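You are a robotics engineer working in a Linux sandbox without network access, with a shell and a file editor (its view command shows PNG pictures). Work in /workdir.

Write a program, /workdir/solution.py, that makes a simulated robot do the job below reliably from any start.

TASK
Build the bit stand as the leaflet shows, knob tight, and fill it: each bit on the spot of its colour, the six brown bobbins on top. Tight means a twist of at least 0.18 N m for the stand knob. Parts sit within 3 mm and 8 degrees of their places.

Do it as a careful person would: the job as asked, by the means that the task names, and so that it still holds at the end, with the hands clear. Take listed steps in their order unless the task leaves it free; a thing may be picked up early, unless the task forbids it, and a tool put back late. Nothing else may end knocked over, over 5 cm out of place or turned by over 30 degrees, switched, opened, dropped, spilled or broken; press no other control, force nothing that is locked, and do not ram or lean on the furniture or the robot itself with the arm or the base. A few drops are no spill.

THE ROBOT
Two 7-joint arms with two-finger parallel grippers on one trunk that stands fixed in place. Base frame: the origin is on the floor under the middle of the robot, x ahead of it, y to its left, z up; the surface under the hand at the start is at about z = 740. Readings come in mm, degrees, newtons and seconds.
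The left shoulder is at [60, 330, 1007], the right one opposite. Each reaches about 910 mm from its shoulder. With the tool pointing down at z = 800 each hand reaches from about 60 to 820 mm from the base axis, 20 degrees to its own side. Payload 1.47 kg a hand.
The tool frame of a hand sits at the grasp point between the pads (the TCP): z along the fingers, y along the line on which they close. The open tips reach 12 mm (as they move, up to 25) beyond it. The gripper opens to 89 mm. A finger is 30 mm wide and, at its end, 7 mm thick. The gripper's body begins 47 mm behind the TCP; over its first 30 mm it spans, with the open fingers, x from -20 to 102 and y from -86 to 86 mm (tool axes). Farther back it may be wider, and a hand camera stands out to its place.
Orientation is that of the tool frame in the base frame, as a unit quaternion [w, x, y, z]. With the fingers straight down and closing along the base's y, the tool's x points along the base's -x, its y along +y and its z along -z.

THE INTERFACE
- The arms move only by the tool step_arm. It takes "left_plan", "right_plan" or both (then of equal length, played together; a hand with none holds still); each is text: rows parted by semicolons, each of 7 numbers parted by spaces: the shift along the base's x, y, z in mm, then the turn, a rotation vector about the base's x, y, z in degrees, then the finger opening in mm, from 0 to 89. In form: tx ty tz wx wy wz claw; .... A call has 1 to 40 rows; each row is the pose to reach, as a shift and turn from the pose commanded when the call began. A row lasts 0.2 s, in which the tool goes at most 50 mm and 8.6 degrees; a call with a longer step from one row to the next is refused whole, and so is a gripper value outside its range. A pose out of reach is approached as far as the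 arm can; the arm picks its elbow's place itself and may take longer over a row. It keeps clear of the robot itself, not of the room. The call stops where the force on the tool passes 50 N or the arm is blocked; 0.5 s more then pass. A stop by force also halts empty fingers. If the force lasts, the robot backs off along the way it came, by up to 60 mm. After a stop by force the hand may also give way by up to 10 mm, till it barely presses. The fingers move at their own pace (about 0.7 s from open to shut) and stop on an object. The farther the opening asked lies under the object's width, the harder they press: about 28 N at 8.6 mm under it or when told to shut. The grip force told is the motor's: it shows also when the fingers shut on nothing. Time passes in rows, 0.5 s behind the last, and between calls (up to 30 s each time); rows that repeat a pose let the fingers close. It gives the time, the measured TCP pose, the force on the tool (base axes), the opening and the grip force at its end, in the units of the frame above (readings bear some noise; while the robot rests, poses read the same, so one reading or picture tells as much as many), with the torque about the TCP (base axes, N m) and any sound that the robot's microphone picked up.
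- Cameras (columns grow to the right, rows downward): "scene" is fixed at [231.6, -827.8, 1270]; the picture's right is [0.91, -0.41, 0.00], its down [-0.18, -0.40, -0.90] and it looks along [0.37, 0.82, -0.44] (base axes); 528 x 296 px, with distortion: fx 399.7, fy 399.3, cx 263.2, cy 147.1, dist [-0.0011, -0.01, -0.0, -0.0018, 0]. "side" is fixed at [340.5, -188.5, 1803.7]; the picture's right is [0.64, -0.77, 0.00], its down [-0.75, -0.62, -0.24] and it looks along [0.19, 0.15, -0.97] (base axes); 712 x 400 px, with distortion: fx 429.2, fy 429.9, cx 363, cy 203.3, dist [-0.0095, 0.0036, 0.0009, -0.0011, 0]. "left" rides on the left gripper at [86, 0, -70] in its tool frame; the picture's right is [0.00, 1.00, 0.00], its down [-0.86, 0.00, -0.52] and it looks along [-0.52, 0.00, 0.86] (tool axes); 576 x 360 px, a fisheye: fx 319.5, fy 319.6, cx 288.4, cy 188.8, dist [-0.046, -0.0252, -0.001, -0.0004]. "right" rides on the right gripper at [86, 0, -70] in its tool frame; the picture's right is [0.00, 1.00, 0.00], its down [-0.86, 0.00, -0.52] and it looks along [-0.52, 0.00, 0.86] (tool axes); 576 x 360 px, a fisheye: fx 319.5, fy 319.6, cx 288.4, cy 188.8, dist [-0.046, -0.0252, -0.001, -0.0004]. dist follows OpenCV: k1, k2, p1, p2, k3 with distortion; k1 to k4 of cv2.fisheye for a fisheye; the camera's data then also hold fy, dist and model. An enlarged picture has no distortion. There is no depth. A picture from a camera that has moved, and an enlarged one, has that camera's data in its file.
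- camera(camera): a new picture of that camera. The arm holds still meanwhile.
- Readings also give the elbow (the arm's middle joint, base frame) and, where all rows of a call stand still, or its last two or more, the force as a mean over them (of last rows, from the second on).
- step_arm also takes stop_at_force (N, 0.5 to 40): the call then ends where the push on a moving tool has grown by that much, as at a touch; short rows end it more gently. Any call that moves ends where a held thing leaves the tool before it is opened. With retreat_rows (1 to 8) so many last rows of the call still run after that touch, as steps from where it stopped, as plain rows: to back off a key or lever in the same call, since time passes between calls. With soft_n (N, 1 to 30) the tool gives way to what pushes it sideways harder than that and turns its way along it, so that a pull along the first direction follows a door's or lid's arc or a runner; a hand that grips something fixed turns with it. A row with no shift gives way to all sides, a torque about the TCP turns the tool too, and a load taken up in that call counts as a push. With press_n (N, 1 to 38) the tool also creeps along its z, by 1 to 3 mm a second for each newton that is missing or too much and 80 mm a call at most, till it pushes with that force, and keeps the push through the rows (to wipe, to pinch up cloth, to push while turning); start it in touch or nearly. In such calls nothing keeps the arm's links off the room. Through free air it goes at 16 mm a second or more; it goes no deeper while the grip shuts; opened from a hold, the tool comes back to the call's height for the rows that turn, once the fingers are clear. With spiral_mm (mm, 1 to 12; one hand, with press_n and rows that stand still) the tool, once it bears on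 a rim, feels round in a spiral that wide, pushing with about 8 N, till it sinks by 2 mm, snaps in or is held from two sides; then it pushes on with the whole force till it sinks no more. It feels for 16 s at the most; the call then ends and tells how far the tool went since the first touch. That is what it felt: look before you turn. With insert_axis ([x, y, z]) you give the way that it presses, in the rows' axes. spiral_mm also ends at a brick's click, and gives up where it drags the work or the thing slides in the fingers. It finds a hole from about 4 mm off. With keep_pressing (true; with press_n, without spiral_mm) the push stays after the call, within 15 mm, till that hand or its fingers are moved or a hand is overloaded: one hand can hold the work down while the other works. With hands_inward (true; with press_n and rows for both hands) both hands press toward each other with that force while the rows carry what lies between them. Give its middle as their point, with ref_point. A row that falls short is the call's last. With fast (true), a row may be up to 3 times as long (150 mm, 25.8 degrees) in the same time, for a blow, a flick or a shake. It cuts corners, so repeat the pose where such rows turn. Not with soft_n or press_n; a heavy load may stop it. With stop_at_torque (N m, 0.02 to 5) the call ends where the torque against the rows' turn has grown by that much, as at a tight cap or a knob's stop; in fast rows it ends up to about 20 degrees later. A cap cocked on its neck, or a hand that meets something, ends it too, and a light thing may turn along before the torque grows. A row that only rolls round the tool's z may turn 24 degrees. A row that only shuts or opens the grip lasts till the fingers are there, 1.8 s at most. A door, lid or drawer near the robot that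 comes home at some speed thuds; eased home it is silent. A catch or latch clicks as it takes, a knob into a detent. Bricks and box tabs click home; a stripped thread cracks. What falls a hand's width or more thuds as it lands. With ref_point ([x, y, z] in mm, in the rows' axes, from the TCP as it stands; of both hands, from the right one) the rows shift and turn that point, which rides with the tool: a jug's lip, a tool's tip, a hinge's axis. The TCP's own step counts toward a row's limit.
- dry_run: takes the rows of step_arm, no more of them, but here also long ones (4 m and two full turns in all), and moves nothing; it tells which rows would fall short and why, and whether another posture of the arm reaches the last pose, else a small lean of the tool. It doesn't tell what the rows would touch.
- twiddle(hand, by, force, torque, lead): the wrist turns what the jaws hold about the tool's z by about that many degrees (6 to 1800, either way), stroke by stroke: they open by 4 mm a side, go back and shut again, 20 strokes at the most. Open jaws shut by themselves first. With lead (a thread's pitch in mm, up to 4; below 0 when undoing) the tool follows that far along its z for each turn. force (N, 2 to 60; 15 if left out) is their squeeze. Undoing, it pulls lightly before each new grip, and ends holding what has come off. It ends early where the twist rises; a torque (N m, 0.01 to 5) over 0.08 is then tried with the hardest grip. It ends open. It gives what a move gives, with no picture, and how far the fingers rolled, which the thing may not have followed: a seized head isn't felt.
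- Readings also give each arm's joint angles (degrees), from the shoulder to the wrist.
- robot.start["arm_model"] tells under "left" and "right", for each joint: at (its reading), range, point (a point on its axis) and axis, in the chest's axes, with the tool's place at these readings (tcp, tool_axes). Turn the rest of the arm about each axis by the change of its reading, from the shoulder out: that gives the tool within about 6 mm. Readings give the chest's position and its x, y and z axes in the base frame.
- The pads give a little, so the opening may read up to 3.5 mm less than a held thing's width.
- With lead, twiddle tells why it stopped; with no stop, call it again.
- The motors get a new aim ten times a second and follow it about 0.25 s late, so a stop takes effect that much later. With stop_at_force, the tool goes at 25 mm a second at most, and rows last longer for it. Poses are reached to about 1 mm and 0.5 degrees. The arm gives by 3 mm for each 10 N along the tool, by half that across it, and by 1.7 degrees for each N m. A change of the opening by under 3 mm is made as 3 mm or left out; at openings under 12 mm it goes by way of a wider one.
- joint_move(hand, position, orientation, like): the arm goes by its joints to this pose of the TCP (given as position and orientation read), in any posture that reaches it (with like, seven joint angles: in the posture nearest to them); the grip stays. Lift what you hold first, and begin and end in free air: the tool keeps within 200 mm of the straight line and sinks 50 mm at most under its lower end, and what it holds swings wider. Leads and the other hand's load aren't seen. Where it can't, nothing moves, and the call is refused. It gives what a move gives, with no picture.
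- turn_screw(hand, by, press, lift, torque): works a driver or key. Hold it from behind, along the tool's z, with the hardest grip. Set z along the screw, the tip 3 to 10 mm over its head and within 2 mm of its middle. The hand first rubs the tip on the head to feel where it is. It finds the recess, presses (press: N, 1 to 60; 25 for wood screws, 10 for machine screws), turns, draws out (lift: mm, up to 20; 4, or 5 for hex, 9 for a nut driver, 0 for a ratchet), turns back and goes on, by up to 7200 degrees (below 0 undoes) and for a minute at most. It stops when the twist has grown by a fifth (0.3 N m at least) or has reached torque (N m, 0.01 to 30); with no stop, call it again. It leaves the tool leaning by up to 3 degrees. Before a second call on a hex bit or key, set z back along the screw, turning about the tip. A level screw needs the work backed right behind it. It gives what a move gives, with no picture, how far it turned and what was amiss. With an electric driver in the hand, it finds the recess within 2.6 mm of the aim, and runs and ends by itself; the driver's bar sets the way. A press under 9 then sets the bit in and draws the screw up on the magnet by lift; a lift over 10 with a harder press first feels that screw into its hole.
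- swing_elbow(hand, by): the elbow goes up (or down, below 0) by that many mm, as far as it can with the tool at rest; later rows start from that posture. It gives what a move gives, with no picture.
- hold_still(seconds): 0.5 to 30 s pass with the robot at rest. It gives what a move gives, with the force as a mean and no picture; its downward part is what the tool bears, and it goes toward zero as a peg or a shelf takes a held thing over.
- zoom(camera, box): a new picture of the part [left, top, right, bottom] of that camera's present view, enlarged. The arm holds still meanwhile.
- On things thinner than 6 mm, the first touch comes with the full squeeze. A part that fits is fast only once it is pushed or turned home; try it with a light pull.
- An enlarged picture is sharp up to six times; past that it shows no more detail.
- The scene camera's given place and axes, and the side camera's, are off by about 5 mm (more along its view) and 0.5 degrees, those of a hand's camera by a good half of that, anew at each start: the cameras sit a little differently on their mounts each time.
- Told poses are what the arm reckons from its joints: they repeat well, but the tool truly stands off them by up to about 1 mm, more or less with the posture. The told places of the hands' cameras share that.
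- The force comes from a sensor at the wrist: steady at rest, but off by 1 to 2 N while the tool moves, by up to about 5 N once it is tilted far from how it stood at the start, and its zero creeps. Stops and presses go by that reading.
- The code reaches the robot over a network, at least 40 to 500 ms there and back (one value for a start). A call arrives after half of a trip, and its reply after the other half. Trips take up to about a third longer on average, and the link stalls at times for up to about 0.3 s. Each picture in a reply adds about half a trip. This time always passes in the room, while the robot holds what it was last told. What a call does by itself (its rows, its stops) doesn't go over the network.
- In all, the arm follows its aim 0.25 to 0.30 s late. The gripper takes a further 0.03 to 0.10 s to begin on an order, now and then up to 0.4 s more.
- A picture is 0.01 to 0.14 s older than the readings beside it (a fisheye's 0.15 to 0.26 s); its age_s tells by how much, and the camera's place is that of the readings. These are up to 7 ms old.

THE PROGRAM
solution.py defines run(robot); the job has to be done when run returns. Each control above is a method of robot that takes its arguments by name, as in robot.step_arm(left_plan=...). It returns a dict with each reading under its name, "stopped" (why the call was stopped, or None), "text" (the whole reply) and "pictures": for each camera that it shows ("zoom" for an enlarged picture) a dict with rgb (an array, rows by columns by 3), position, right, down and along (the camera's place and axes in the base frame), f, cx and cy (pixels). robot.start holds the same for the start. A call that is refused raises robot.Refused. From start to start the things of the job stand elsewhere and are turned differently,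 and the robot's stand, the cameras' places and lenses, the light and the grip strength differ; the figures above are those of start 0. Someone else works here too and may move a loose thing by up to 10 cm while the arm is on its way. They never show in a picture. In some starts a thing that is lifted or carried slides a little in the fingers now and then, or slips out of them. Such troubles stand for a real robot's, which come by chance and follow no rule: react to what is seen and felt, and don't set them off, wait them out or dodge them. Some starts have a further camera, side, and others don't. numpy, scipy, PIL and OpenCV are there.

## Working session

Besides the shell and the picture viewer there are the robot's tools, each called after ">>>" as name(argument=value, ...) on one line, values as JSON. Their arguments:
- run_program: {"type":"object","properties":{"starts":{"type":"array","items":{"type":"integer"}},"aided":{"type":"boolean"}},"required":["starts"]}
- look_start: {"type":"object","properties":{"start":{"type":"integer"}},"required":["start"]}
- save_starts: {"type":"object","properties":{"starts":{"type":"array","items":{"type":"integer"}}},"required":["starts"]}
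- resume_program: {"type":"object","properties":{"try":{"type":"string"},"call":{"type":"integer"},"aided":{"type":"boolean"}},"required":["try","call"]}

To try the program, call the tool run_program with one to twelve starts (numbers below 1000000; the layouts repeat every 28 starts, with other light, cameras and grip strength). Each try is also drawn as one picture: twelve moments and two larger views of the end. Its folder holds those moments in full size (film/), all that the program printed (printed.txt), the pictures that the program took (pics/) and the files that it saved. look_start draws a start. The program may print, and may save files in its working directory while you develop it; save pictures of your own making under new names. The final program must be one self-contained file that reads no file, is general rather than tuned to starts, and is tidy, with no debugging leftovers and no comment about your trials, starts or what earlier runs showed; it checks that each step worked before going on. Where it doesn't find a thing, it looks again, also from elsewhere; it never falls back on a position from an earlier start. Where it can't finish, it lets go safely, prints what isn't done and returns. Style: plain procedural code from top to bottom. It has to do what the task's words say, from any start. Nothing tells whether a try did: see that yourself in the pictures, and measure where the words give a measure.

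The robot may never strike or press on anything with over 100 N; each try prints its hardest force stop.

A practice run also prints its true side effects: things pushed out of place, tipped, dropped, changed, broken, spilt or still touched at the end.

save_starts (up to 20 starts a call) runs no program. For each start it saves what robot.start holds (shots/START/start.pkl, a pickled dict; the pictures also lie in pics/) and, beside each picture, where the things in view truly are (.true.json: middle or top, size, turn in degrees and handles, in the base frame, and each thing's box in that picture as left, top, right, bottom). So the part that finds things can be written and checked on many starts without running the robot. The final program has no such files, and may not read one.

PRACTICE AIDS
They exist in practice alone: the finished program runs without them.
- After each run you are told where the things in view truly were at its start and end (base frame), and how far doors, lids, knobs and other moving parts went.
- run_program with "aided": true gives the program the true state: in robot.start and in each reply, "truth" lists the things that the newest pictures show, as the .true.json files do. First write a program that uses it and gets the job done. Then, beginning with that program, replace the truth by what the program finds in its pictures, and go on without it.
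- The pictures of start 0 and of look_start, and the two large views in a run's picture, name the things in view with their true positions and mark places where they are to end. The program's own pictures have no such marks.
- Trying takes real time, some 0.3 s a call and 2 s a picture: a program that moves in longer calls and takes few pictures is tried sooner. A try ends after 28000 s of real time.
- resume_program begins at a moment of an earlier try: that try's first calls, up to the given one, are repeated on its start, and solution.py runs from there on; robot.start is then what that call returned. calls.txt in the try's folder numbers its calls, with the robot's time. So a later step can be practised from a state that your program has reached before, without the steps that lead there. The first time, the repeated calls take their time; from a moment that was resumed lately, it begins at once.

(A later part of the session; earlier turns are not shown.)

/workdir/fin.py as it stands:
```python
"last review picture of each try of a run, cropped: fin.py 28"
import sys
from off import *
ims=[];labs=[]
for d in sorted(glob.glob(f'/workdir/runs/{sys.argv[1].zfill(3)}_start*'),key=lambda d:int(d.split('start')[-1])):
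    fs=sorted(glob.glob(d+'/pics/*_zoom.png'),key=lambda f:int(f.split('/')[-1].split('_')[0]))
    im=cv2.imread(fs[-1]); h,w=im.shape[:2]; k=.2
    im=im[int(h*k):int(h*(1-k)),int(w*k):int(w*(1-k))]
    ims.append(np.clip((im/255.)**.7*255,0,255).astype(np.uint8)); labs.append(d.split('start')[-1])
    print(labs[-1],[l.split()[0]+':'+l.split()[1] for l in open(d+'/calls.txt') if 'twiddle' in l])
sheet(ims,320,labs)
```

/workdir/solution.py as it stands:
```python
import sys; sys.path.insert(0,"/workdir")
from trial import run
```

>>> run_program(starts=[50,51,52,53,68,70,71,72,74,77,82,83])

```text
start 50: the program ran to its end; ended at 2458 s after 1237 calls; force stops 0; side effects: none; picture: runs/031_start50/film.png
truly, at the start (base frame, mm): bit stand base middle [620.0, -40.0, 809.0], turned -90.0 degrees; barrel stone middle [615.0, 170.0, 761.0], turned 1.0 degrees; bullet stone middle [646.0, 172.0, 759.0], turned -99.0 degrees; ball stone middle [628.0, 294.0, 756.0], turned -155.0 degrees; cup stone middle [609.0, -232.0, 754.0], turned 16.0 degrees; saucer stone middle [744.0, 138.0, 760.0], turned -70.0 degrees; felt cone middle [693.0, 299.0, 756.0], turned 61.0 degrees; rubber point middle [752.0, -87.0, 755.0], turned 90.0 degrees; bristle wheel middle [722.0, 191.0, 759.0], turned 93.0 degrees; flap wheel middle [711.0, 223.0, 758.0], turned 60.0 degrees; buffing wheel middle [689.0, 105.0, 760.0], turned 160.0 degrees; turned spacer middle [560.0, -310.0, 764.0], turned -90.0 degrees; upper tier middle [472.0, -209.0, 778.0], turned 80.0 degrees; sanding bobbin middle [739.0, -28.0, 755.0], turned -128.0 degrees; sanding bobbin middle [767.0, 25.0, 755.0], turned -96.0 degrees; sanding bobbin middle [678.0, -270.0, 759.0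], turned 179.0 degrees
truly, at the end (base frame, mm): bit stand base middle [621.0, -42.0, 809.0], turned -91.0 degrees; barrel stone middle [555.0, -40.0, 791.0], turned 59.0 degrees; bullet stone middle [567.0, -79.0, 794.0], turned 4.0 degrees; ball stone middle [599.0, -104.0, 792.0], turned 96.0 degrees; cup stone middle [640.0, -105.0, 791.0], turned -96.0 degrees; saucer stone middle [673.0, -82.0, 790.0], turned 154.0 degrees; felt cone middle [687.0, -43.0, 794.0], turned -2.0 degrees; rubber point middle [674.0, -4.0, 794.0], turned 59.0 degrees; bristle wheel middle [643.0, 20.0, 790.0], turned 28.0 degrees; flap wheel middle [601.0, 22.0, 791.0], turned 100.0 degrees; buffing wheel middle [569.0, -2.0, 790.0], turned 69.0 degrees; turned spacer middle [620.0, -42.0, 785.0], turned -8.0 degrees; upper tier middle [621.0, -42.0, 829.0], turned 89.0 degrees; sanding bobbin middle [655.0, -43.0, 833.0], turned -41.0 degrees; sanding bobbin middle [639.0, -12.0, 833.0], turned -51.0 degrees; sanding bobbin middle [603.0, -71.0, 833.0], turned 104.0 degrees

start 51: the program ran to its end; ended at 2573 s after 1208 calls; force stops 0; side effects: none; picture: runs/031_start51/film.png
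truly, at the start (base frame, mm): bit stand base middle [613.0, 66.0, 809.0], turned -179.0 degrees; barrel stone middle [633.0, 243.0, 761.0], turned 133.0 degrees; bullet stone middle [807.0, 232.0, 755.0], turned -158.0 degrees; ball stone middle [723.0, 397.0, 754.0], turned 122.0 degrees; cup stone middle [696.0, 188.0, 758.0], turned 80.0 degrees; saucer stone middle [800.0, 24.0, 760.0], turned 88.0 degrees; felt cone middle [625.0, 411.0, 756.0], turned -175.0 degrees; rubber point middle [730.0, 227.0, 755.0], turned 94.0 degrees; bristle wheel middle [681.0, 418.0, 759.0], turned 85.0 degrees; flap wheel middle [697.0, 318.0, 774.0], turned 63.0 degrees; buffing wheel middle [795.0, 171.0, 760.0], turned -73.0 degrees; turned spacer middle [610.0, -210.0, 764.0], turned -90.0 degrees; upper tier middle [579.0, -122.0, 778.0], turned 150.0 degrees; sanding bobbin middle [652.0, -65.0, 755.0], turned -1.0 degrees; sanding bobbin middle [805.0, -135.0, 755.0], turned -21.0 degrees; sanding bobbin middle [749.0, -201.0, 755.0], turned 74.0 degrees
truly, at the end (base frame, mm): bit stand base middle [615.0, 65.0, 809.0], turned -179.0 degrees; barrel stone middle [613.0, 131.0, 791.0], turned -121.0 degrees; bullet stone middle [575.0, 118.0, 794.0], turned 81.0 degrees; ball stone middle [551.0, 84.0, 792.0], turned 79.0 degrees; cup stone middle [552.0, 43.0, 791.0], turned 100.0 degrees; saucer stone middle [577.0, 11.0, 790.0], turned 60.0 degrees; felt cone middle [616.0, -1.0, 794.0], turned -152.0 degrees; rubber point middle [654.0, 13.0, 793.0], turned 128.0 degrees; bristle wheel middle [678.0, 46.0, 790.0], turned 164.0 degrees; flap wheel middle [677.0, 86.0, 791.0], turned 31.0 degrees; buffing wheel middle [652.0, 119.0, 790.0], turned -18.0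 degrees; turned spacer middle [615.0, 65.0, 785.0], turned -161.0 degrees; upper tier middle [615.0, 65.0, 829.0], turned 1.0 degrees; sanding bobbin middle [585.0, 82.0, 833.0], turned 32.0 degrees; sanding bobbin middle [644.0, 49.0, 833.0], turned -133.0 degrees; sanding bobbin middle [585.0, 48.0, 833.0], turned -46.0 degrees

start 52: the program ran to its end; ended at 2531 s after 1089 calls; force stops 0; side effects: none; picture: runs/031_start52/film.png
truly, at the start (base frame, mm): bit stand base middle [620.0, -40.0, 809.0], turned -90.0 degrees; barrel stone middle [747.0, 116.0, 757.0], turned 147.0 degrees; bullet stone middle [735.0, -67.0, 755.0], turned 22.0 degrees; ball stone middle [647.0, 307.0, 754.0], turned 70.0 degrees; cup stone middle [654.0, 102.0, 757.0], turned -111.0 degrees; saucer stone middle [739.0, 176.0, 760.0], turned 42.0 degrees; felt cone middle [685.0, 236.0, 756.0], turned -92.0 degrees; rubber point middle [690.0, 165.0, 755.0], turned -173.0 degrees; bristle wheel middle [690.0, 200.0, 759.0], turned -90.0 degrees; flap wheel middle [627.0, 207.0, 762.0], turned 44.0 degrees; buffing wheel middle [563.0, 161.0, 760.0], turned -28.0 degrees; turned spacer middle [451.0, -266.0, 759.0], turned -140.0 degrees; upper tier middle [555.0, -210.0, 778.0], turned -90.0 degrees; sanding bobbin middle [741.0, -188.0, 755.0], turned 140.0 degrees; sanding bobbin middle [753.0, -222.0, 755.0], turned 159.0 degrees; sanding bobbin middle [765.0, -362.0, 755.0], turned -103.0 degrees
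truly, at the end (base frame, mm): bit stand base middle [622.0, -41.0, 809.0], turned -90.0 degrees; barrel stone middle [556.0, -41.0, 791.0], turned 78.0 degrees; bullet stone middle [568.0, -79.0, 794.0], turned 58.0 degrees; ball stone middle [602.0, -103.0, 792.0], turned 45.0 degrees; cup stone middle [642.0, -104.0, 791.0], turned 89.0 degrees; saucer stone middle [675.0, -80.0, 790.0], turned 145.0 degrees; felt cone middle [688.0, -41.0, 794.0], turned 7.0 degrees; rubber point middle [675.0, -2.0, 793.0], turned 34.0 degrees; bristle wheel middle [642.0, 22.0, 790.0], turned 60.0 degrees; flap wheel middle [602.0, 22.0, 791.0], turned 109.0 degrees; buffing wheel middle [568.0, -2.0, 790.0], turned 85.0 degrees; turned spacer middle [622.0, -41.0, 785.0], turned -120.0 degrees; upper tier middle [621.0, -40.0, 829.0], turned -95.0 degrees; sanding bobbin middle [607.0, -10.0, 833.0], turned 30.0 degrees; sanding bobbin middle [641.0, -13.0, 833.0], turned -56.0 degrees; sanding bobbin middle [655.0, -43.0, 833.0], turned -158.0 degrees

start 53: the program ran to its end; ended at 2438 s after 1188 calls; force stops 0; side effects: none; picture: runs/031_start53/film.png
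truly, at the start (base frame, mm): bit stand base middle [604.0, -42.0, 809.0], turned -13.0 degrees; barrel stone middle [728.0, 145.0, 757.0], turned -143.0 degrees; bullet stone middle [760.0, -1.0, 755.0], turned -111.0 degrees; ball stone middle [603.0, 230.0, 758.0], turned 70.0 degrees; cup stone middle [633.0, 163.0, 758.0], turned 37.0 degrees; saucer stone middle [756.0, -105.0, 760.0], turned -17.0 degrees; felt cone middle [717.0, 282.0, 756.0], turned 10.0 degrees; rubber point middle [556.0, 167.0, 755.0], turned 145.0 degrees; bristle wheel middle [663.0, 337.0, 759.0], turned -89.0 degrees; flap wheel middle [567.0, 201.0, 762.0], turned 76.0 degrees; buffing wheel middle [758.0, 90.0, 760.0], turned 2.0 degrees; turned spacer middle [540.0, -307.0, 764.0], turned -149.0 degrees; upper tier middle [555.0, -210.0, 778.0], turned -90.0 degrees; sanding bobbin middle [672.0, -230.0, 759.0], turned 124.0 degrees; sanding bobbin middle [757.0, -184.0, 755.0], turned -141.0 degrees; sanding bobbin middle [637.0, -285.0, 755.0], turned 50.0 degrees
truly, at the end (base frame, mm): bit stand base middle [606.0, -43.0, 809.0], turned -13.0 degrees; barrel stone middle [591.0, -108.0, 791.0], turned 62.0 degrees; bullet stone middle [632.0, -103.0, 794.0], turned 91.0 degrees; ball stone middle [663.0, -77.0, 792.0], turned 160.0 degrees; cup stone middle [672.0, -37.0, 791.0], turned -126.0 degrees; saucer stone middle [656.0, 0.0, 790.0], turned 62.0 degrees; felt cone middle [620.0, 20.0, 794.0], turned 18.0 degrees; rubber point middle [580.0, 17.0, 793.0], turned -51.0 degrees; bristle wheel middle [549.0, -9.0, 790.0], turned 102.0 degrees; flap wheel middle [540.0, -49.0, 791.0], turned 78.0 degrees; buffing wheel middle [556.0, -86.0, 790.0], turned 48.0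 degrees; turned spacer middle [606.0, -43.0, 785.0], turned -52.0 degrees; upper tier middle [606.0, -43.0, 829.0], turned -13.0 degrees; sanding bobbin middle [581.0, -20.0, 833.0], turned 61.0 degrees; sanding bobbin middle [613.0, -10.0, 833.0], turned 14.0 degrees; sanding bobbin middle [599.0, -77.0, 833.0], turned 146.0 degrees

start 68: the program ran to its end; ended at 2170 s after 1138 calls; force stops 0; side effects: none; picture: runs/031_start68/film.png
truly, at the start (base frame, mm): bit stand base middle [620.0, -40.0, 809.0], turned -90.0 degrees; barrel stone middle [603.0, 77.0, 757.0], turned 11.0 degrees; bullet stone middle [717.0, 155.0, 755.0], turned 146.0 degrees; ball stone middle [713.0, 331.0, 754.0], turned 61.0 degrees; cup stone middle [713.0, 121.0, 754.0], turned -6.0 degrees; saucer stone middle [752.0, 90.0, 760.0], turned -44.0 degrees; felt cone middle [700.0, 288.0, 756.0], turned 122.0 degrees; rubber point middle [694.0, 91.0, 755.0], turned 43.0 degrees; bristle wheel middle [616.0, 343.0, 759.0], turned -70.0 degrees; flap wheel middle [592.0, 224.0, 774.0], turned -90.0 degrees; buffing wheel middle [550.0, 108.0, 756.0], turned 140.0 degrees; turned spacer middle [480.0, -294.0, 764.0], turned 81.0 degrees; upper tier middle [534.0, -216.0, 778.0], turned 176.0 degrees; sanding bobbin middle [762.0, -167.0, 755.0], turned -102.0 degrees; sanding bobbin middle [759.0, 36.0, 755.0], turned -63.0 degrees; sanding bobbin middle [697.0, -426.0, 761.0], turned -55.0 degrees
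truly, at the end (base frame, mm): bit stand base middle [622.0, -42.0, 809.0], turned -90.0 degrees; barrel stone middle [555.0, -41.0, 792.0], turned 63.0 degrees; bullet stone middle [568.0, -80.0, 794.0], turned 72.0 degrees; ball stone middle [602.0, -104.0, 792.0], turned 64.0 degrees; cup stone middle [642.0, -104.0, 791.0], turned 117.0 degrees; saucer stone middle [675.0, -81.0, 790.0], turned 142.0 degrees; felt cone middle [688.0, -42.0, 794.0], turned -2.0 degrees; rubber point middle [675.0, -3.0, 793.0], turned -130.0 degrees; bristle wheel middle [643.0, 21.0, 791.0], turned 67.0 degrees; flap wheel middle [602.0, 21.0, 791.0], turned 171.0 degrees; buffing wheel middle [569.0, -3.0, 790.0], turned -138.0 degrees; turned spacer middle [622.0, -42.0, 785.0], turned -146.0 degrees; upper tier middle [622.0, -42.0, 829.0], turned 149.0 degrees; sanding bobbin middle [656.0, -42.0, 833.0], turned -126.0 degrees; sanding bobbin middle [605.0, -71.0, 833.0], turned 130.0 degrees; sanding bobbin middle [588.0, -41.0, 833.0], turned 46.0 degrees

start 70: the program ran to its end; ended at 2422 s after 1197 calls; force stops 0; side effects: none; picture: runs/031_start70/film.png
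truly, at the start (base frame, mm): bit stand base middle [620.0, -40.0, 809.0], turned -90.0 degrees; barrel stone middle [745.0, 143.0, 757.0], turned -108.0 degrees; bullet stone middle [783.0, 108.0, 746.0], turned -164.0 degrees; ball stone middle [635.0, 334.0, 753.0], turned 45.0 degrees; cup stone middle [763.0, -19.0, 754.0], turned -151.0 degrees; saucer stone middle [756.0, 41.0, 760.0], turned -130.0 degrees; felt cone middle [702.0, 332.0, 756.0], turned -57.0 degrees; rubber point middle [662.0, 119.0, 759.0], turned -91.0 degrees; bristle wheel middle [691.0, 268.0, 759.0], turned -166.0 degrees; flap wheel middle [683.0, 224.0, 758.0], turned 76.0 degrees; buffing wheel middle [620.0, 80.0, 764.0], turned -120.0 degrees; turned spacer middle [491.0, -304.0, 764.0], turned -49.0 degrees; upper tier middle [555.0, -210.0, 778.0], turned -90.0 degrees; sanding bobbin middle [685.0, -251.0, 759.0], turned -92.0 degrees; sanding bobbin middle [759.0, -88.0, 755.0], turned -180.0 degrees; sanding bobbin middle [738.0, -324.0, 755.0], turned 22.0 degrees
truly, at the end (base frame, mm): bit stand base middle [622.0, -41.0, 809.0], turned -91.0 degrees; barrel stone middle [556.0, -40.0, 791.0], turned 97.0 degrees; bullet stone middle [569.0, -80.0, 794.0], turned 72.0 degrees; ball stone middle [601.0, -104.0, 792.0], turned 48.0 degrees; cup stone middle [641.0, -104.0, 791.0], turned 106.0 degrees; saucer stone middle [676.0, -82.0, 791.0], turned 122.0 degrees; felt cone middle [688.0, -42.0, 794.0], turned 36.0 degrees; rubber point middle [675.0, -4.0, 794.0], turned 1.0 degrees; bristle wheel middle [644.0, 21.0, 790.0], turned 24.0 degrees; flap wheel middle [603.0, 22.0, 791.0], turned 102.0 degrees; buffing wheel middle [569.0, -1.0, 790.0], turned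 36.0 degrees; turned spacer middle [622.0, -41.0, 785.0], turned 69.0 degrees; upper tier middle [622.0, -41.0, 829.0], turned -95.0 degrees; sanding bobbin middle [588.0, -37.0, 833.0], turned 60.0 degrees; sanding bobbin middle [656.0, -44.0, 833.0], turned -154.0 degrees; sanding bobbin middle [641.0, -12.0, 833.0], turned -22.0 degrees

start 71: the program ran to its end; ended at 2244 s after 1144 calls; force stops 0; side effects: none; picture: runs/031_start71/film.png
truly, at the start (base frame, mm): bit stand base middle [599.0, -41.0, 809.0], turned -164.0 degrees; barrel stone middle [537.0, 175.0, 757.0], turned -6.0 degrees; bullet stone middle [748.0, -4.0, 755.0], turned -50.0 degrees; ball stone middle [685.0, 301.0, 754.0], turned 122.0 degrees; cup stone middle [731.0, 97.0, 754.0], turned -54.0 degrees; saucer stone middle [676.0, 159.0, 760.0], turned 165.0 degrees; felt cone middle [601.0, 297.0, 756.0], turned 60.0 degrees; rubber point middle [557.0, 109.0, 755.0], turned 153.0 degrees; bristle wheel middle [565.0, 261.0, 759.0], turned -125.0 degrees; flap wheel middle [709.0, 259.0, 758.0], turned 130.0 degrees; buffing wheel middle [734.0, 141.0, 760.0], turned -19.0 degrees; turned spacer middle [470.0, -314.0, 764.0], turned -90.0 degrees; upper tier middle [555.0, -210.0, 778.0], turned -90.0 degrees; sanding bobbin middle [756.0, -200.0, 755.0], turned -2.0 degrees; sanding bobbin middle [654.0, -207.0, 759.0], turned 157.0 degrees; sanding bobbin middle [607.0, -278.0, 755.0], turned -4.0 degrees
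truly, at the end (base frame, mm): bit stand base middle [600.0, -42.0, 809.0], turned -164.0 degrees; barrel stone middle [580.0, 21.0, 792.0], turned -144.0 degrees; bullet stone middle [548.0, -2.0, 794.0], turned 64.0 degrees; ball stone middle [534.0, -39.0, 792.0], turned 97.0 degrees; cup stone middle [546.0, -80.0, 791.0], turned 67.0 degrees; saucer stone middle [578.0, -105.0, 790.0], turned 66.0 degrees; felt cone middle [618.0, -106.0, 794.0], turned -127.0 degrees; rubber point middle [652.0, -83.0, 793.0], turned -38.0 degrees; bristle wheel middle [666.0, -44.0, 790.0], turned -40.0 degrees; flap wheel middle [655.0, -6.0, 791.0], turned 24.0 degrees; buffing wheel middle [622.0, 20.0, 790.0], turned 38.0 degrees; turned spacer middle [600.0, -42.0, 785.0], turned -42.0 degrees; upper tier middle [600.0, -42.0, 829.0], turned -163.0 degrees; sanding bobbin middle [610.0, -75.0, 833.0], turned -125.0 degrees; sanding bobbin middle [567.0, -35.0, 833.0], turned 66.0 degrees; sanding bobbin middle [590.0, -10.0, 833.0], turned 158.0 degrees

start 72: the program ran to its end; ended at 2447 s after 1199 calls; force stops 0; side effects: none; picture: runs/031_start72/film.png
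truly, at the start (base frame, mm): bit stand base middle [620.0, -40.0, 809.0], turned -90.0 degrees; barrel stone middle [735.0, 116.0, 757.0], turned 140.0 degrees; bullet stone middle [730.0, 35.0, 755.0], turned 39.0 degrees; ball stone middle [679.0, 218.0, 754.0], turned 139.0 degrees; cup stone middle [569.0, -168.0, 754.0], turned 91.0 degrees; saucer stone middle [666.0, 163.0, 760.0], turned 136.0 degrees; felt cone middle [734.0, 297.0, 756.0], turned 166.0 degrees; rubber point middle [685.0, 86.0, 755.0], turned -52.0 degrees; bristle wheel middle [636.0, 347.0, 761.0], turned -86.0 degrees; flap wheel middle [754.0, 207.0, 758.0], turned 133.0 degrees; buffing wheel middle [733.0, 160.0, 760.0], turned 95.0 degrees; turned spacer middle [548.0, -269.0, 764.0], turned 28.0 degrees; upper tier middle [454.0, -70.0, 776.0], turned -72.0 degrees; sanding bobbin middle [743.0, -144.0, 755.0], turned -44.0 degrees; sanding bobbin middle [592.0, -217.0, 755.0], turned -115.0 degrees; sanding bobbin middle [601.0, -270.0, 755.0], turned 41.0 degrees
truly, at the end (base frame, mm): bit stand base middle [621.0, -41.0, 809.0], turned -90.0 degrees; barrel stone middle [554.0, -41.0, 791.0], turned 75.0 degrees; bullet stone middle [567.0, -81.0, 794.0], turned 66.0 degrees; ball stone middle [600.0, -104.0, 792.0], turned 83.0 degrees; cup stone middle [641.0, -103.0, 791.0], turned 148.0 degrees; saucer stone middle [674.0, -80.0, 790.0], turned 115.0 degrees; felt cone middle [686.0, -41.0, 794.0], turned 4.0 degrees; rubber point middle [674.0, -2.0, 793.0], turned 58.0 degrees; bristle wheel middle [641.0, 22.0, 790.0], turned 97.0 degrees; flap wheel middle [600.0, 22.0, 791.0], turned 82.0 degrees; buffing wheel middle [567.0, -3.0, 791.0], turned 72.0 degrees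; turned spacer middle [621.0, -41.0, 785.0], turned 110.0 degrees; upper tier middle [621.0, -41.0, 829.0], turned -30.0 degrees; sanding bobbin middle [586.0, -41.0, 833.0], turned 76.0 degrees; sanding bobbin middle [638.0, -11.0, 833.0], turned 27.0 degrees; sanding bobbin middle [604.0, -70.0, 833.0], turned 150.0 degrees

start 74: the program ran to its end; ended at 2748 s after 1167 calls; force stops 0; side effects: none; picture: runs/031_start74/film.png
truly, at the start (base frame, mm): bit stand base middle [620.0, -40.0, 809.0], turned -90.0 degrees; barrel stone middle [758.0, 105.0, 757.0], turned 87.0 degrees; bullet stone middle [720.0, 122.0, 755.0], turned -35.0 degrees; ball stone middle [661.0, 231.0, 756.0], turned 89.0 degrees; cup stone middle [696.0, 184.0, 754.0], turned -169.0 degrees; saucer stone middle [736.0, 180.0, 760.0], turned -131.0 degrees; felt cone middle [657.0, 328.0, 756.0], turned 146.0 degrees; rubber point middle [592.0, 138.0, 776.0], turned -90.0 degrees; bristle wheel middle [566.0, 317.0, 759.0], turned -58.0 degrees; flap wheel middle [720.0, 334.0, 758.0], turned 106.0 degrees; buffing wheel middle [659.0, 140.0, 764.0], turned -26.0 degrees; turned spacer middle [560.0, -310.0, 764.0], turned -90.0 degrees; upper tier middle [499.0, -211.0, 778.0], turned -104.0 degrees; sanding bobbin middle [743.0, -261.0, 755.0], turned -40.0 degrees; sanding bobbin middle [756.0, -46.0, 755.0], turned 144.0 degrees; sanding bobbin middle [691.0, -330.0, 755.0], turned -17.0 degrees
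truly, at the end (base frame, mm): bit stand base middle [622.0, -41.0, 809.0], turned -90.0 degrees; barrel stone middle [555.0, -41.0, 792.0], turned 105.0 degrees; bullet stone middle [569.0, -80.0, 794.0], turned 98.0 degrees; ball stone middle [601.0, -104.0, 792.0], turned -2.0 degrees; cup stone middle [642.0, -105.0, 791.0], turned -125.0 degrees; saucer stone middle [675.0, -80.0, 790.0], turned 112.0 degrees; felt cone middle [688.0, -42.0, 794.0], turned 1.0 degrees; rubber point middle [676.0, -2.0, 793.0], turned 103.0 degrees; bristle wheel middle [643.0, 23.0, 791.0], turned 63.0 degrees; flap wheel middle [602.0, 22.0, 791.0], turned 83.0 degrees; buffing wheel middle [569.0, -2.0, 790.0], turned 92.0 degrees; turned spacer middle [622.0, -41.0, 785.0], turned -65.0 degrees; upper tier middle [622.0, -41.0, 829.0], turned -92.0 degrees; sanding bobbin middle [606.0, -11.0, 833.0], turned 75.0 degrees; sanding bobbin middle [640.0, -12.0, 833.0], turned -53.0 degrees; sanding bobbin middle [588.0, -40.0, 833.0], turned 93.0 degrees

start 77: the program ran to its end; ended at 2720 s after 1188 calls; force stops 0; side effects: none; picture: runs/031_start77/film.png
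truly, at the start (base frame, mm): bit stand base middle [670.0, -40.0, 809.0], turned -90.0 degrees; barrel stone middle [794.0, 126.0, 757.0], turned -30.0 degrees; bullet stone middle [609.0, 155.0, 755.0], turned -126.0 degrees; ball stone middle [650.0, 280.0, 756.0], turned 178.0 degrees; cup stone middle [680.0, 154.0, 758.0], turned -112.0 degrees; saucer stone middle [747.0, 152.0, 760.0], turned -123.0 degrees; felt cone middle [736.0, 379.0, 747.0], turned -46.0 degrees; rubber point middle [694.0, 87.0, 759.0], turned 62.0 degrees; bristle wheel middle [640.0, 242.0, 763.0], turned 123.0 degrees; flap wheel middle [744.0, 269.0, 758.0], turned 164.0 degrees; buffing wheel middle [807.0, -60.0, 760.0], turned -70.0 degrees; turned spacer middle [586.0, -319.0, 764.0], turned -10.0 degrees; upper tier middle [605.0, -210.0, 778.0], turned -90.0 degrees; sanding bobbin middle [726.0, -240.0, 759.0], turned 16.0 degrees; sanding bobbin middle [814.0, -228.0, 755.0], turned 132.0 degrees; sanding bobbin middle [778.0, -298.0, 755.0], turned -60.0 degrees
truly, at the end (base frame, mm): bit stand base middle [671.0, -42.0, 809.0], turned -91.0 degrees; barrel stone middle [604.0, -42.0, 792.0], turned 101.0 degrees; bullet stone middle [616.0, -79.0, 794.0], turned 75.0 degrees; ball stone middle [649.0, -105.0, 792.0], turned 58.0 degrees; cup stone middle [690.0, -104.0, 791.0], turned 112.0 degrees; saucer stone middle [724.0, -82.0, 790.0], turned 122.0 degrees; felt cone middle [736.0, -43.0, 794.0], turned -27.0 degrees; rubber point middle [725.0, -4.0, 793.0], turned 32.0 degrees; bristle wheel middle [693.0, 21.0, 791.0], turned 62.0 degrees; flap wheel middle [652.0, 21.0, 791.0], turned 82.0 degrees; buffing wheel middle [618.0, -1.0, 791.0], turned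 66.0 degrees; turned spacer middle [671.0, -42.0, 785.0], turned 13.0 degrees; upper tier middle [671.0, -42.0, 829.0], turned 151.0 degrees; sanding bobbin middle [637.0, -43.0, 833.0], turned 94.0 degrees; sanding bobbin middle [654.0, -72.0, 833.0], turned 105.0 degrees; sanding bobbin middle [704.0, -41.0, 833.0], turned -145.0 degrees

start 82: the program ran to its end; ended at 2442 s after 1176 calls; force stops 0; side effects: none; picture: runs/031_start82/film.png
truly, at the start (base frame, mm): bit stand base middle [620.0, 10.0, 809.0], turned -90.0 degrees; barrel stone middle [675.0, 133.0, 757.0], turned 50.0 degrees; bullet stone middle [711.0, 123.0, 755.0], turned -66.0 degrees; ball stone middle [696.0, 323.0, 754.0], turned -30.0 degrees; cup stone middle [558.0, 186.0, 757.0], turned -114.0 degrees; saucer stone middle [685.0, 171.0, 760.0], turned -121.0 degrees; felt cone middle [651.0, 297.0, 760.0], turned 45.0 degrees; rubber point middle [587.0, 136.0, 759.0], turned -96.0 degrees; bristle wheel middle [701.0, 259.0, 759.0], turned -122.0 degrees; flap wheel middle [668.0, 362.0, 758.0], turned -135.0 degrees; buffing wheel middle [753.0, -135.0, 760.0], turned -148.0 degrees; turned spacer middle [539.0, -258.0, 764.0], turned 80.0 degrees; upper tier middle [475.0, -160.0, 778.0], turned 26.0 degrees; sanding bobbin middle [722.0, 167.0, 755.0], turned 129.0 degrees; sanding bobbin middle [741.0, -81.0, 755.0], turned 131.0 degrees; sanding bobbin middle [748.0, -227.0, 755.0], turned 67.0 degrees
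truly, at the end (base frame, mm): bit stand base middle [622.0, 9.0, 809.0], turned -90.0 degrees; barrel stone middle [555.0, 9.0, 792.0], turned 65.0 degrees; bullet stone middle [569.0, -29.0, 794.0], turned 60.0 degrees; ball stone middle [602.0, -53.0, 792.0], turned 72.0 degrees; cup stone middle [642.0, -53.0, 791.0], turned 119.0 degrees; saucer stone middle [675.0, -29.0, 790.0], turned 112.0 degrees; felt cone middle [688.0, 10.0, 794.0], turned -43.0 degrees; rubber point middle [675.0, 48.0, 793.0], turned 62.0 degrees; bristle wheel middle [642.0, 72.0, 790.0], turned -57.0 degrees; flap wheel middle [602.0, 72.0, 791.0], turned 83.0 degrees; buffing wheel middle [569.0, 47.0, 791.0], turned 43.0 degrees; turned spacer middle [622.0, 9.0, 785.0], turned -11.0 degrees; upper tier middle [622.0, 9.0, 829.0], turned 30.0 degrees; sanding bobbin middle [639.0, -21.0, 833.0], turned 120.0 degrees; sanding bobbin middle [656.0, 9.0, 833.0], turned -51.0 degrees; sanding bobbin middle [606.0, 39.0, 833.0], turned 63.0 degrees

start 83: the program ran to its end; ended at 2435 s after 1198 calls; force stops 0; side effects: none; picture: runs/031_start83/film.png
truly, at the start (base frame, mm): bit stand base middle [620.0, 10.0, 809.0], turned -90.0 degrees; barrel stone middle [548.0, 140.0, 757.0], turned -145.0 degrees; bullet stone middle [752.0, 153.0, 755.0], turned -179.0 degrees; ball stone middle [685.0, 292.0, 754.0], turned -103.0 degrees; cup stone middle [644.0, 222.0, 758.0], turned -84.0 degrees; saucer stone middle [748.0, 231.0, 760.0], turned -131.0 degrees; felt cone middle [746.0, 304.0, 756.0], turned 173.0 degrees; rubber point middle [686.0, 219.0, 755.0], turned -117.0 degrees; bristle wheel middle [691.0, 333.0, 759.0], turned 147.0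 degrees; flap wheel middle [634.0, 391.0, 751.0], turned -174.0 degrees; buffing wheel middle [717.0, 149.0, 760.0], turned -78.0 degrees; turned spacer middle [466.0, -218.0, 764.0], turned 46.0 degrees; upper tier middle [555.0, -160.0, 778.0], turned -90.0 degrees; sanding bobbin middle [744.0, 73.0, 755.0], turned 124.0 degrees; sanding bobbin middle [733.0, 26.0, 755.0], turned -82.0 degrees; sanding bobbin middle [695.0, -354.0, 755.0], turned 75.0 degrees
truly, at the end (base frame, mm): bit stand base middle [622.0, 7.0, 809.0], turned -91.0 degrees; barrel stone middle [555.0, 8.0, 792.0], turned 179.0 degrees; bullet stone middle [568.0, -31.0, 794.0], turned 76.0 degrees; ball stone middle [600.0, -55.0, 792.0], turned 70.0 degrees; cup stone middle [642.0, -56.0, 791.0], turned 81.0 degrees; saucer stone middle [675.0, -32.0, 790.0], turned 123.0 degrees; felt cone middle [688.0, 7.0, 794.0], turned -35.0 degrees; rubber point middle [676.0, 45.0, 793.0], turned 11.0 degrees; bristle wheel middle [642.0, 70.0, 791.0], turned -57.0 degrees; flap wheel middle [602.0, 70.0, 791.0], turned 114.0 degrees; buffing wheel middle [569.0, 47.0, 790.0], turned 38.0 degrees; turned spacer middle [622.0, 7.0, 785.0], turned -27.0 degrees; upper tier middle [622.0, 7.0, 829.0], turned -91.0 degrees; sanding bobbin middle [655.0, 7.0, 833.0], turned -164.0 degrees; sanding bobbin middle [605.0, 38.0, 833.0], turned 61.0 degrees; sanding bobbin middle [638.0, -22.0, 833.0], turned -120.0 degrees
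```

```bash
cd /workdir && cp main.py solution.py && cp main.py tmp/main_run031.py && for s in 50 51 52 53 68 70 71 72 74 77 82 83; do echo "--- $s"; grep -v "^ \|^===\|^\[\|^[0-9]" runs/031_start$s/log.txt | cut -c1-160 | head -20; done; python fin.py 31 | cut -c1-220
```

```text
--- 50
orange bit: the orange part is not to be seen in the fingers
orange bit: the orange part is not to be seen in the fingers
END calls 1233 real 2928 cpu 126
--- 51
pink bit: the right arm was stopped on its way: stopped (right hand): the held thing left the tool; the commanded pose is now the measured one
brown bobbin: the part slipped out of the fingers
END calls 1202 real 3021 cpu 129
--- 52
END calls 1084 real 2842 cpu 104
--- 53
blue bit: the blue part has turned in the fingers
white bit: the part slipped out of the fingers
END calls 1185 real 2873 cpu 120
--- 68
END calls 1136 real 2701 cpu 125
--- 70
orange bit: the orange part is hemmed in
orange bit: the orange part is hemmed in
orange bit: the orange part is hemmed in
orange bit: the part slipped out of the fingers
black bit: the left arm was stopped on its way: stopped (left hand): the held thing left the tool; the commanded pose is now the measured one
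END calls 1193 real 2899 cpu 139
--- 71
END calls 1139 real 2771 cpu 127
--- 72
END calls 1198 real 2997 cpu 119
--- 74
blue bit: the part slipped out of the fingers
END calls 1158 real 3106 cpu 115
--- 77
END calls 1182 real 3090 cpu 116
--- 82
END calls 1168 real 2839 cpu 120
--- 83
knob: the knob is not right in its place
brown bobbin: the brown part is hemmed in
brown bobbin: the brown part is hemmed in
END calls 1194 real 2838 cpu 123
50 ['836:1635.2', '840:1697.0', '844:1732.8', '845:1744.2']
51 ['849:1797.2', '853:1860.3', '857:1897.4', '858:1909.3']
52 ['741:1694.2', '745:1758.8', '749:1796.0', '750:1808.2']
53 ['790:1575.6', '794:1639.0', '798:1677.0', '799:1688.9']
68 ['759:1411.5', '763:1483.0', '767:1509.0', '768:1520.2']
70 ['822:1619.2', '826:1681.3', '830:1726.8', '831:1738.2']
71 ['743:1418.3', '747:1480.7', '751:1518.5', '752:1530.3']
72 ['830:1680.2', '834:1742.8', '838:1780.1', '839:1792.2']
74 ['806:1873.2', '810:1938.5', '814:1977.4', '815:1989.9']
77 ['802:1833.4', '806:1897.2', '810:1924.5', '811:1936.1']
82 ['754:1556.1', '758:1635.5', '759:1646.9']
83 ['744:1473.0', '748:1536.7', '752:1573.2', '753:1584.9']
```

View /workdir/tmp/m.png

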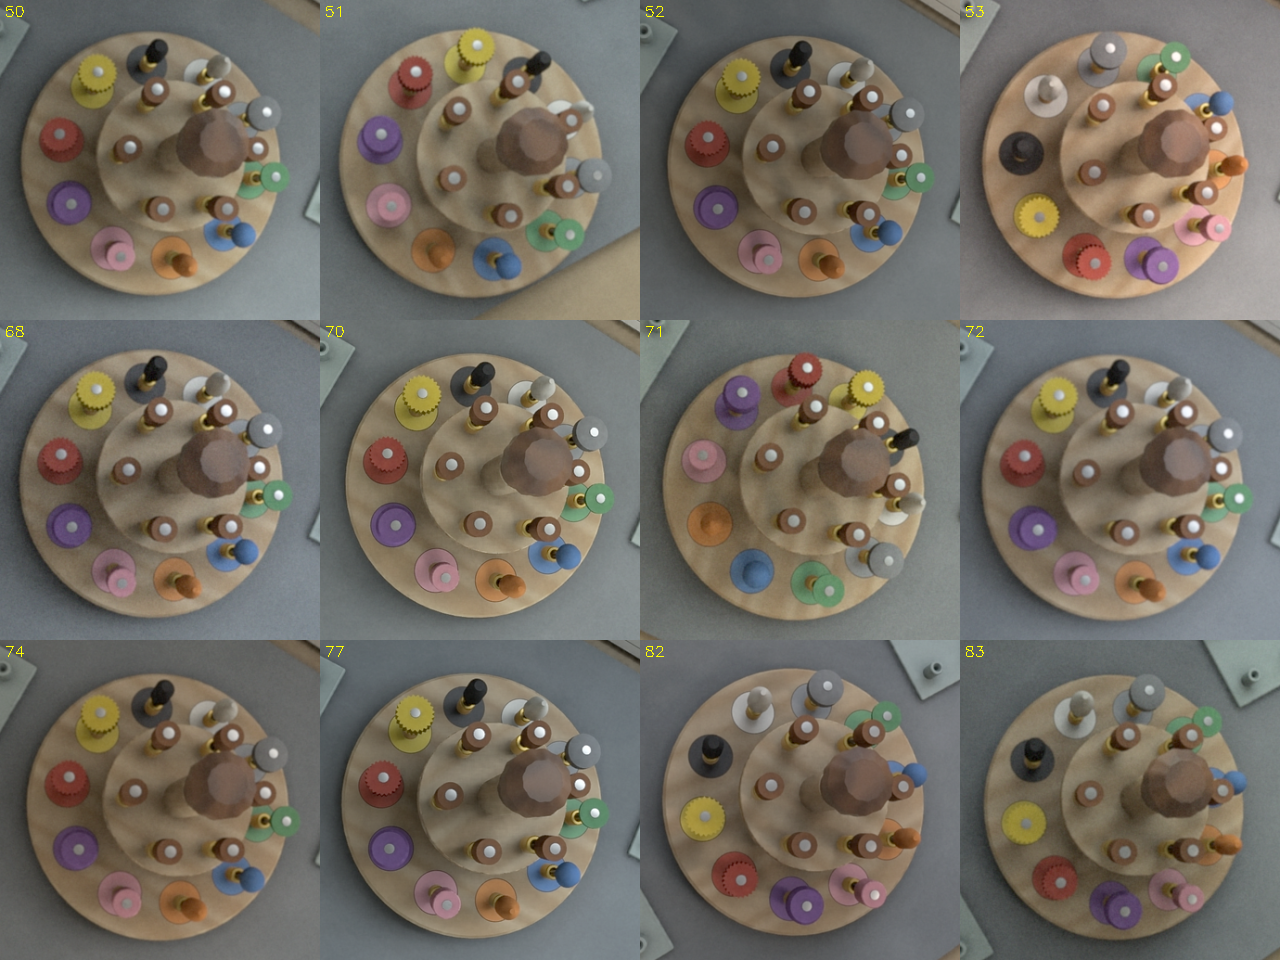

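```bash
cd /workdir && for s in 50 51 52 53 68 70 71 72 74 77 82 83; do echo "--- $s"; grep -i "twiddle" runs/031_start$s/log.txt | cut -c1-260 | tail -2; done; cat lg.py; for s in 50 70 83; do echo == $s; grep -n "^===\|^[a-z]" runs/031_start$s/log.txt | cut -c1-100 | awk '{printf "%s | ", $0}' | sed 's/ real [0-9]* cpu [0-9]*//g' | cut -c1-2500; echo; done
```

```text
--- 50
   #844 twiddle r {'by': 1800, 'force': 15, 'torque': 0.26, 'lead': 1.5} t1733 p[619.5 -41.3 895.2] w42.5 g0.0 F[ 0.5 -0.4 -0.6] M0.01 J[ 17  35  14  82 -10  64 -21] STOP the twist at the wrist rose to the torque asked for fingers rolled: 207.0|strokes: 4
   #845 twiddle r {'by': 1800, 'force': 15, 'torque': 0.26, 'lead': 1.5} t1744 p[620.5 -40.8 896.5] w42.5 g0.1 F[ 0.6 -0.2 -0.4] M0.01 J[ 18  35  14  81 -10  64 -18] STOP the twist at the wrist rose to the torque asked for fingers rolled: 1.0|strokes: 2
--- 51
   #857 twiddle r {'by': 1800, 'force': 15, 'torque': 0.26, 'lead': 1.5} t1897 p[613.8  65.1 893.2] w42.3 g0.1 F[-0.4  0.   0.3] M0.0 J[32 48  6 58 -6 73 22] STOP the twist at the wrist rose to the torque asked for fingers rolled: 258.0|strokes: 4
   #858 twiddle r {'by': 1800, 'force': 15, 'torque': 0.26, 'lead': 1.5} t1909 p[612.9  65.1 893.5] w42.3 g0.0 F[-0.4  0.1  0.2] M0.0 J[33 48  6 59 -5 73 27] STOP the twist at the wrist rose to the torque asked for fingers rolled: 1.0|strokes: 2
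--- 52
   #749 twiddle r {'by': 1800, 'force': 15, 'torque': 0.26, 'lead': 1.5} t1796 p[621.1 -39.6 895. ] w42.5 g0.0 F[ 0.  -0.8 -0.2] M0.0 J[21 36  9 79 -6 66  6] STOP the twist at the wrist rose to the torque asked for fingers rolled: 231.0|strokes: 4
   #750 twiddle r {'by': 1800, 'force': 15, 'torque': 0.26, 'lead': 1.5} t1808 p[620.3 -39.  896. ] w42.8 g0.1 F[ 0.  -0.6 -0.5] M0.01 J[22 36  8 79 -6 66 10] STOP the twist at the wrist rose to the torque asked for fingers rolled: 1.0|strokes: 2
--- 53
   #798 twiddle r {'by': 1800, 'force': 15, 'torque': 0.26, 'lead': 1.5} t1677 p[605.5 -43.5 894.7] w42.4 g0.0 F[-0.9  0.2 -0.1] M0.0 J[30 32 -3 85  1 63 81] STOP the twist at the wrist rose to the torque asked for fingers rolled: 308.0|strokes: 4
   #799 twiddle r {'by': 1800, 'force': 15, 'torque': 0.26, 'lead': 1.5} t1689 p[605.7 -43.7 895.3] w42.4 g0.1 F[-1.   0.3  0. ] M0.01 J[31 32 -4 85  1 63 84] STOP the twist at the wrist rose to the torque asked for fingers rolled: 1.0|strokes: 2
--- 68
   #767 twiddle r {'by': 1800, 'force': 15, 'torque': 0.26, 'lead': 1.5} t1509 p[621.3 -41.3 895.1] w42.5 g0.0 F[-0.6  0.7  0.3] M0.0 J[ 34  35  -9  80   4  64 102] STOP the twist at the wrist rose to the torque asked for fingers rolled: 134.0|strokes: 3
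   #768 twiddle r {'by': 1800, 'force': 15, 'torque': 0.26, 'lead': 1.5} t1520 p[620.7 -40.7 896.1] w42.5 g0.0 F[-0.5  0.4  0.4] M0.01 J[ 34  35  -9  80   4  65 105] STOP the twist at the wrist rose to the torque asked for fingers rolled: 2.0|strokes: 2
--- 70
   #830 twiddle r {'by': 1800, 'force': 15, 'torque': 0.26, 'lead': 1.5} t1727 p[621.1 -40.5 894.8] w42.5 g0.1 F[-1.1  0.1 -0.4] M-0.02 J[21 35  9 80 -7 65  8] STOP the twist at the wrist rose to the torque asked for fingers rolled: 363.0|strokes: 5
   #831 twiddle r {'by': 1800, 'force': 15, 'torque': 0.26, 'lead': 1.5} t1738 p[619.5 -40.1 896.5] w42.8 g0.1 F[-0.9  0.1 -0.5] M-0.03 J[22 35  8 81 -6 64 11] STOP the twist at the wrist rose to the torque asked for fingers rolled: 1.0|strokes: 2
--- 71
   #751 twiddle r {'by': 1800, 'force': 15, 'torque': 0.26, 'lead': 1.5} t1518 p[598.7 -42.6 893.4] w43.5 g0.1 F[ 0.3 -0.4 -0.6] M0.0 J[30 31 -3 87  2 62 80] STOP the twist at the wrist rose to the torque asked for fingers rolled: 316.0|strokes: 4
   #752 twiddle r {'by': 1800, 'force': 15, 'torque': 0.26, 'lead': 1.5} t1530 p[598.5 -42.4 893.2] w42.5 g0.0 F[ 0.4 -0.4 -0.6] M0.0 J[31 31 -4 87  2 62 84] STOP the twist at the wrist rose to the torque asked for fingers rolled: 1.0|strokes: 2
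--- 72
   #838 twiddle r {'by': 1800, 'force': 15, 'torque': 0.26, 'lead': 1.5} t1780 p[620.4 -40.6 894. ] w42.5 g0.0 F[ 0.2 -0.4 -0.3] M0.02 J[ 33  35  -8  81   5  64 101] STOP the twist at the wrist rose to the torque asked for fingers rolled: 310.0|strokes: 4
   #839 twiddle r {'by': 1800, 'force': 15, 'torque': 0.26, 'lead': 1.5} t1792 p[619.2 -39.3 894.7] w42.5 g0.1 F[ 0.5 -0.5 -0.3] M0.02 J[ 34  35  -9  81   5  64 105] STOP the twist at the wrist rose to the torque asked for fingers rolled: 2.0|strokes: 2
--- 74
   #814 twiddle r {'by': 1800, 'force': 15, 'torque': 0.26, 'lead': 1.5} t1977 p[621.4 -40.9 895.1] w42.4 g0.1 F[-0.5 -1.5  0.7] M-0.01 J[ 34  35  -9  81   6  64 104] STOP the twist at the wrist rose to the torque asked for fingers rolled: 308.0|strokes: 4
   #815 twiddle r {'by': 1800, 'force': 15, 'torque': 0.26, 'lead': 1.5} t1990 p[621.1 -41.1 896.4] w42.4 g0.2 F[-0.4 -1.7  0.8] M-0.02 J[ 34  35  -9  81   6  64 107] STOP the twist at the wrist rose to the torque asked for fingers rolled: 1.0|strokes: 2
--- 77
   #810 twiddle r {'by': 1800, 'force': 15, 'torque': 0.26, 'lead': 1.5} t1924 p[668.8 -41.1 895.5] w42.8 g0.1 F[ 0.3 -0.3 -0.5] M-0.02 J[26 46 -2 61  2 72 55] STOP the twist at the wrist rose to the torque asked for fingers rolled: 109.0|strokes: 3
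   #811 twiddle r {'by': 1800, 'force': 15, 'torque': 0.26, 'lead': 1.5} t1936 p[668.7 -41.1 895.7] w42.8 g0.0 F[ 0.4 -0.7 -0.4] M-0.01 J[27 46 -2 62  2 72 56] STOP the twist at the wrist rose to the torque asked for fingers rolled: 1.0|strokes: 2
--- 82
   #758 twiddle r {'by': 1800, 'force': 15, 'torque': 0.26, 'lead': 1.5} t1636 p[620.6   9.5 897.3] w42.9 g0.1 F[ 0.2 -0.1  0.4] M0.0 J[29 41  3 70 -2 69 39] STOP the twist at the wrist rose to the torque asked for fingers rolled: 993.0|strokes: 8
   #759 twiddle r {'by': 1800, 'force': 15, 'torque': 0.26, 'lead': 1.5} t1647 p[620.1   9.8 897.4] w42.9 g0.1 F[0.1 0.1 0.4] M0.01 J[30 41  3 70 -2 69 41] STOP the twist at the wrist rose to the torque asked for fingers rolled: 1.0|strokes: 2
--- 83
   #752 twiddle r {'by': 1800, 'force': 15, 'torque': 0.26, 'lead': 1.5} t1573 p[617.4  11.7 894. ] w43.6 g0.1 F[-0.8 -0.6 -0.3] M0.0 J[28 41  6 70 -4 69 30] STOP the twist at the wrist rose to the torque asked for fingers rolled: 259.0|strokes: 4
   #753 twiddle r {'by': 1800, 'force': 15, 'torque': 0.26, 'lead': 1.5} t1585 p[617.1  11.9 894. ] w42.4 g0.0 F[-0.8 -0.4 -0.5] M0.0 J[29 41  5 70 -4 69 33] STOP the twist at the wrist rose to the torque asked for fingers rolled: 1.0|strokes: 2
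"lg.py run_start lo hi : compact log between calls"
import sys,glob,re
d=sorted(glob.glob(f'/workdir/runs/{sys.argv[1].split("_")[0].zfill(3)}_start{sys.argv[1].split("_")[1]}*'))[0]
rs=[tuple(map(int,a.split('-'))) for a in sys.argv[2:]]; n=0
for l in open(d+'/log.txt'):
    m=re.match(r'\s+#(\d+)',l)
    if m: n=int(m[1])
    if any(a<=n<=b for a,b in rs):
        l=re.sub(r'\w+ joints allow.*?\]','',l); l=re.sub(r'; the commanded pose is now.*','',l); l=re.sub(r'\s+',' ',l).replace('[ ','[').replace('step_arm','sa').replace('joint_move','jm').replace('stop_at_force','saf').replace('stopped in row','row').replace('the force on the tool changed by as much as was asked','touch')
        l=re.sub(r'\((left|right) hand\)','',l)
        print(l[:260])
== 50
60:=== grey bit call 74 t111 | 111:=== green bit call 114 t204 | 161:=== blue bit call 154 t273 | 211:=== orange bit call 194 t342 | 230:orange bit: the orange part is not to be seen in the fingers | 238:=== orange bit call 219 t397 | 270:orange bit: the orange part is not to be seen in the fingers | 278:=== orange bit call 263 t489 | 316:=== orange bit call 305 t579 | 374:=== pink bit call 351 t670 | 401:=== pink bit call 376 t722 | 454:=== white bit call 418 t804 | 481:=== white bit call 443 t856 | 527:=== black bit call 481 t929 | 554:=== black bit call 506 t980 | 608:=== yellow bit call 549 t1061 | 635:=== yellow bit call 574 t1116 | 687:=== red bit call 616 t1193 | 714:=== red bit call 641 t1248 | 763:=== purple bit call 680 t1315 | 812:=== spacer call 719 t1384 | 848:=== tier call 757 t1446 | 887:=== knob call 798 t1508 | 947:=== brown bobbin call 861 t1766 | 974:=== brown bobbin call 886 t1818 | 1023:=== brown bobbin call 926 t1885 | 1050:=== brown bobbin call 951 t1937 | 1100:=== brown bobbin call 991 t2007 | 1150:===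 brown bobbin call 1030 t2074 | 1177:=== brown bobbin call 1055 t2126 | 1227:=== brown bobbin call 1094 t2194 | 1254:=== brown bobbin call 1119 t2244 | 1305:=== brown bobbin call 1160 t2314 | 1332:=== brown bobbin call 1185 t2370 | 1382:=== review call 1225 | 

== 70
60:=== grey bit call 74 t111 | 107:=== green bit call 113 t199 | 158:=== blue bit call 153 t275 | 185:=== blue bit call 178 t329 | 235:=== orange bit call 218 t405 | 259:=== orange bit call 256 t480 | 273:=== orange bit call 269 t516 | 281:orange bit: the orange part is hemmed in | 282:=== orange bit call 276 t525 | 289:orange bit: the orange part is hemmed in | 290:=== orange bit call 282 t534 | 297:orange bit: the orange part is hemmed in | 298:=== pink bit call 288 t543 | 345:=== orange bit call 324 t611 | 359:=== orange bit call 337 t646 | 382:orange bit: the part slipped out of the fingers | 384:=== orange bit call 359 t695 | 437:=== white bit call 405 t777 | 484:=== black bit call 442 t848 | 511:=== black bit call 467 t902 | 532:black bit: the left arm was stopped on its way: stopped (left hand): the held thing left the too | 533:=== black bit call 487 t938 | 589:=== yellow bit call 537 t1027 | 616:=== yellow bit call 562 t1079 | 665:=== red bit call 601 t1151 | 692:=== red bit call 626 t1208 | 740:=== purple bit call 664 t1277 | 791:=== spacer call 704 t1352 | 828:=== tier call 743 t1424 | 866:=== knob call 783 t1490 | 927:=== brown bobbin call 847 t1760 | 953:=== brown bobbin call 871 t1811 | 1003:=== brown bobbin call 912 t1886 | 1030:=== brown bobbin call 937 t1940 | 1077:=== brown bobbin call 976 t2009 | 1104:=== brown bobbin call 1001 t2064 | 1156:=== brown bobbin call 1042 t2137 | 1203:=== brown bobbin call 1079 t2204 | 1254:=== brown bobbin call 1120 t2278 | 1281:=== brown bobbin call 1145 t2332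 | 1332:=== review call 1185 | 

== 83
59:=== grey bit call 73 t109 | 105:=== green bit call 111 t196 | 155:=== blue bit call 150 t270 | 204:=== orange bit call 189 t342 | 251:=== pink bit call 226 t411 | 279:=== pink bit call 252 t471 | 377:=== white bit call 351 t654 | 412:=== white bit call 382 t730 | 460:=== black bit call 422 t806 | 509:=== yellow bit call 460 t877 | 536:=== yellow bit call 485 t933 | 586:=== red bit call 525 t1005 | 613:=== red bit call 550 t1059 | 662:=== purple bit call 589 t1128 | 711:=== spacer call 628 t1206 | 747:=== tier call 666 t1271 | 784:=== knob call 705 t1337 | 837:knob: the knob is not right in its place | 847:=== knob call 770 t1610 | 853:=== brown bobbin call 776 t1619 | 879:=== brown bobbin call 800 t1672 | 939:=== brown bobbin call 849 t1772 | 966:=== brown bobbin call 874 t1826 | 1024:=== brown bobbin call 922 t1914 | 1051:=== brown bobbin call 947 t1969 | 1101:=== brown bobbin call 987 t2038 | 1109:brown bobbin: the brown part is hemmed in | 1110:=== brown bobbin call 994 t2049 | 1117:brown bobbin: the brown part is hemmed in | 1118:=== brown bobbin call 1000 t2059 | 1145:=== brown bobbin call 1025 t2116 | 1197:=== brown bobbin call 1066 t2186 | 1258:=== brown bobbin call 1114 t2277 | 1285:=== brown bobbin call 1139 t2332 | 1345:=== review call 1186 | 
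```

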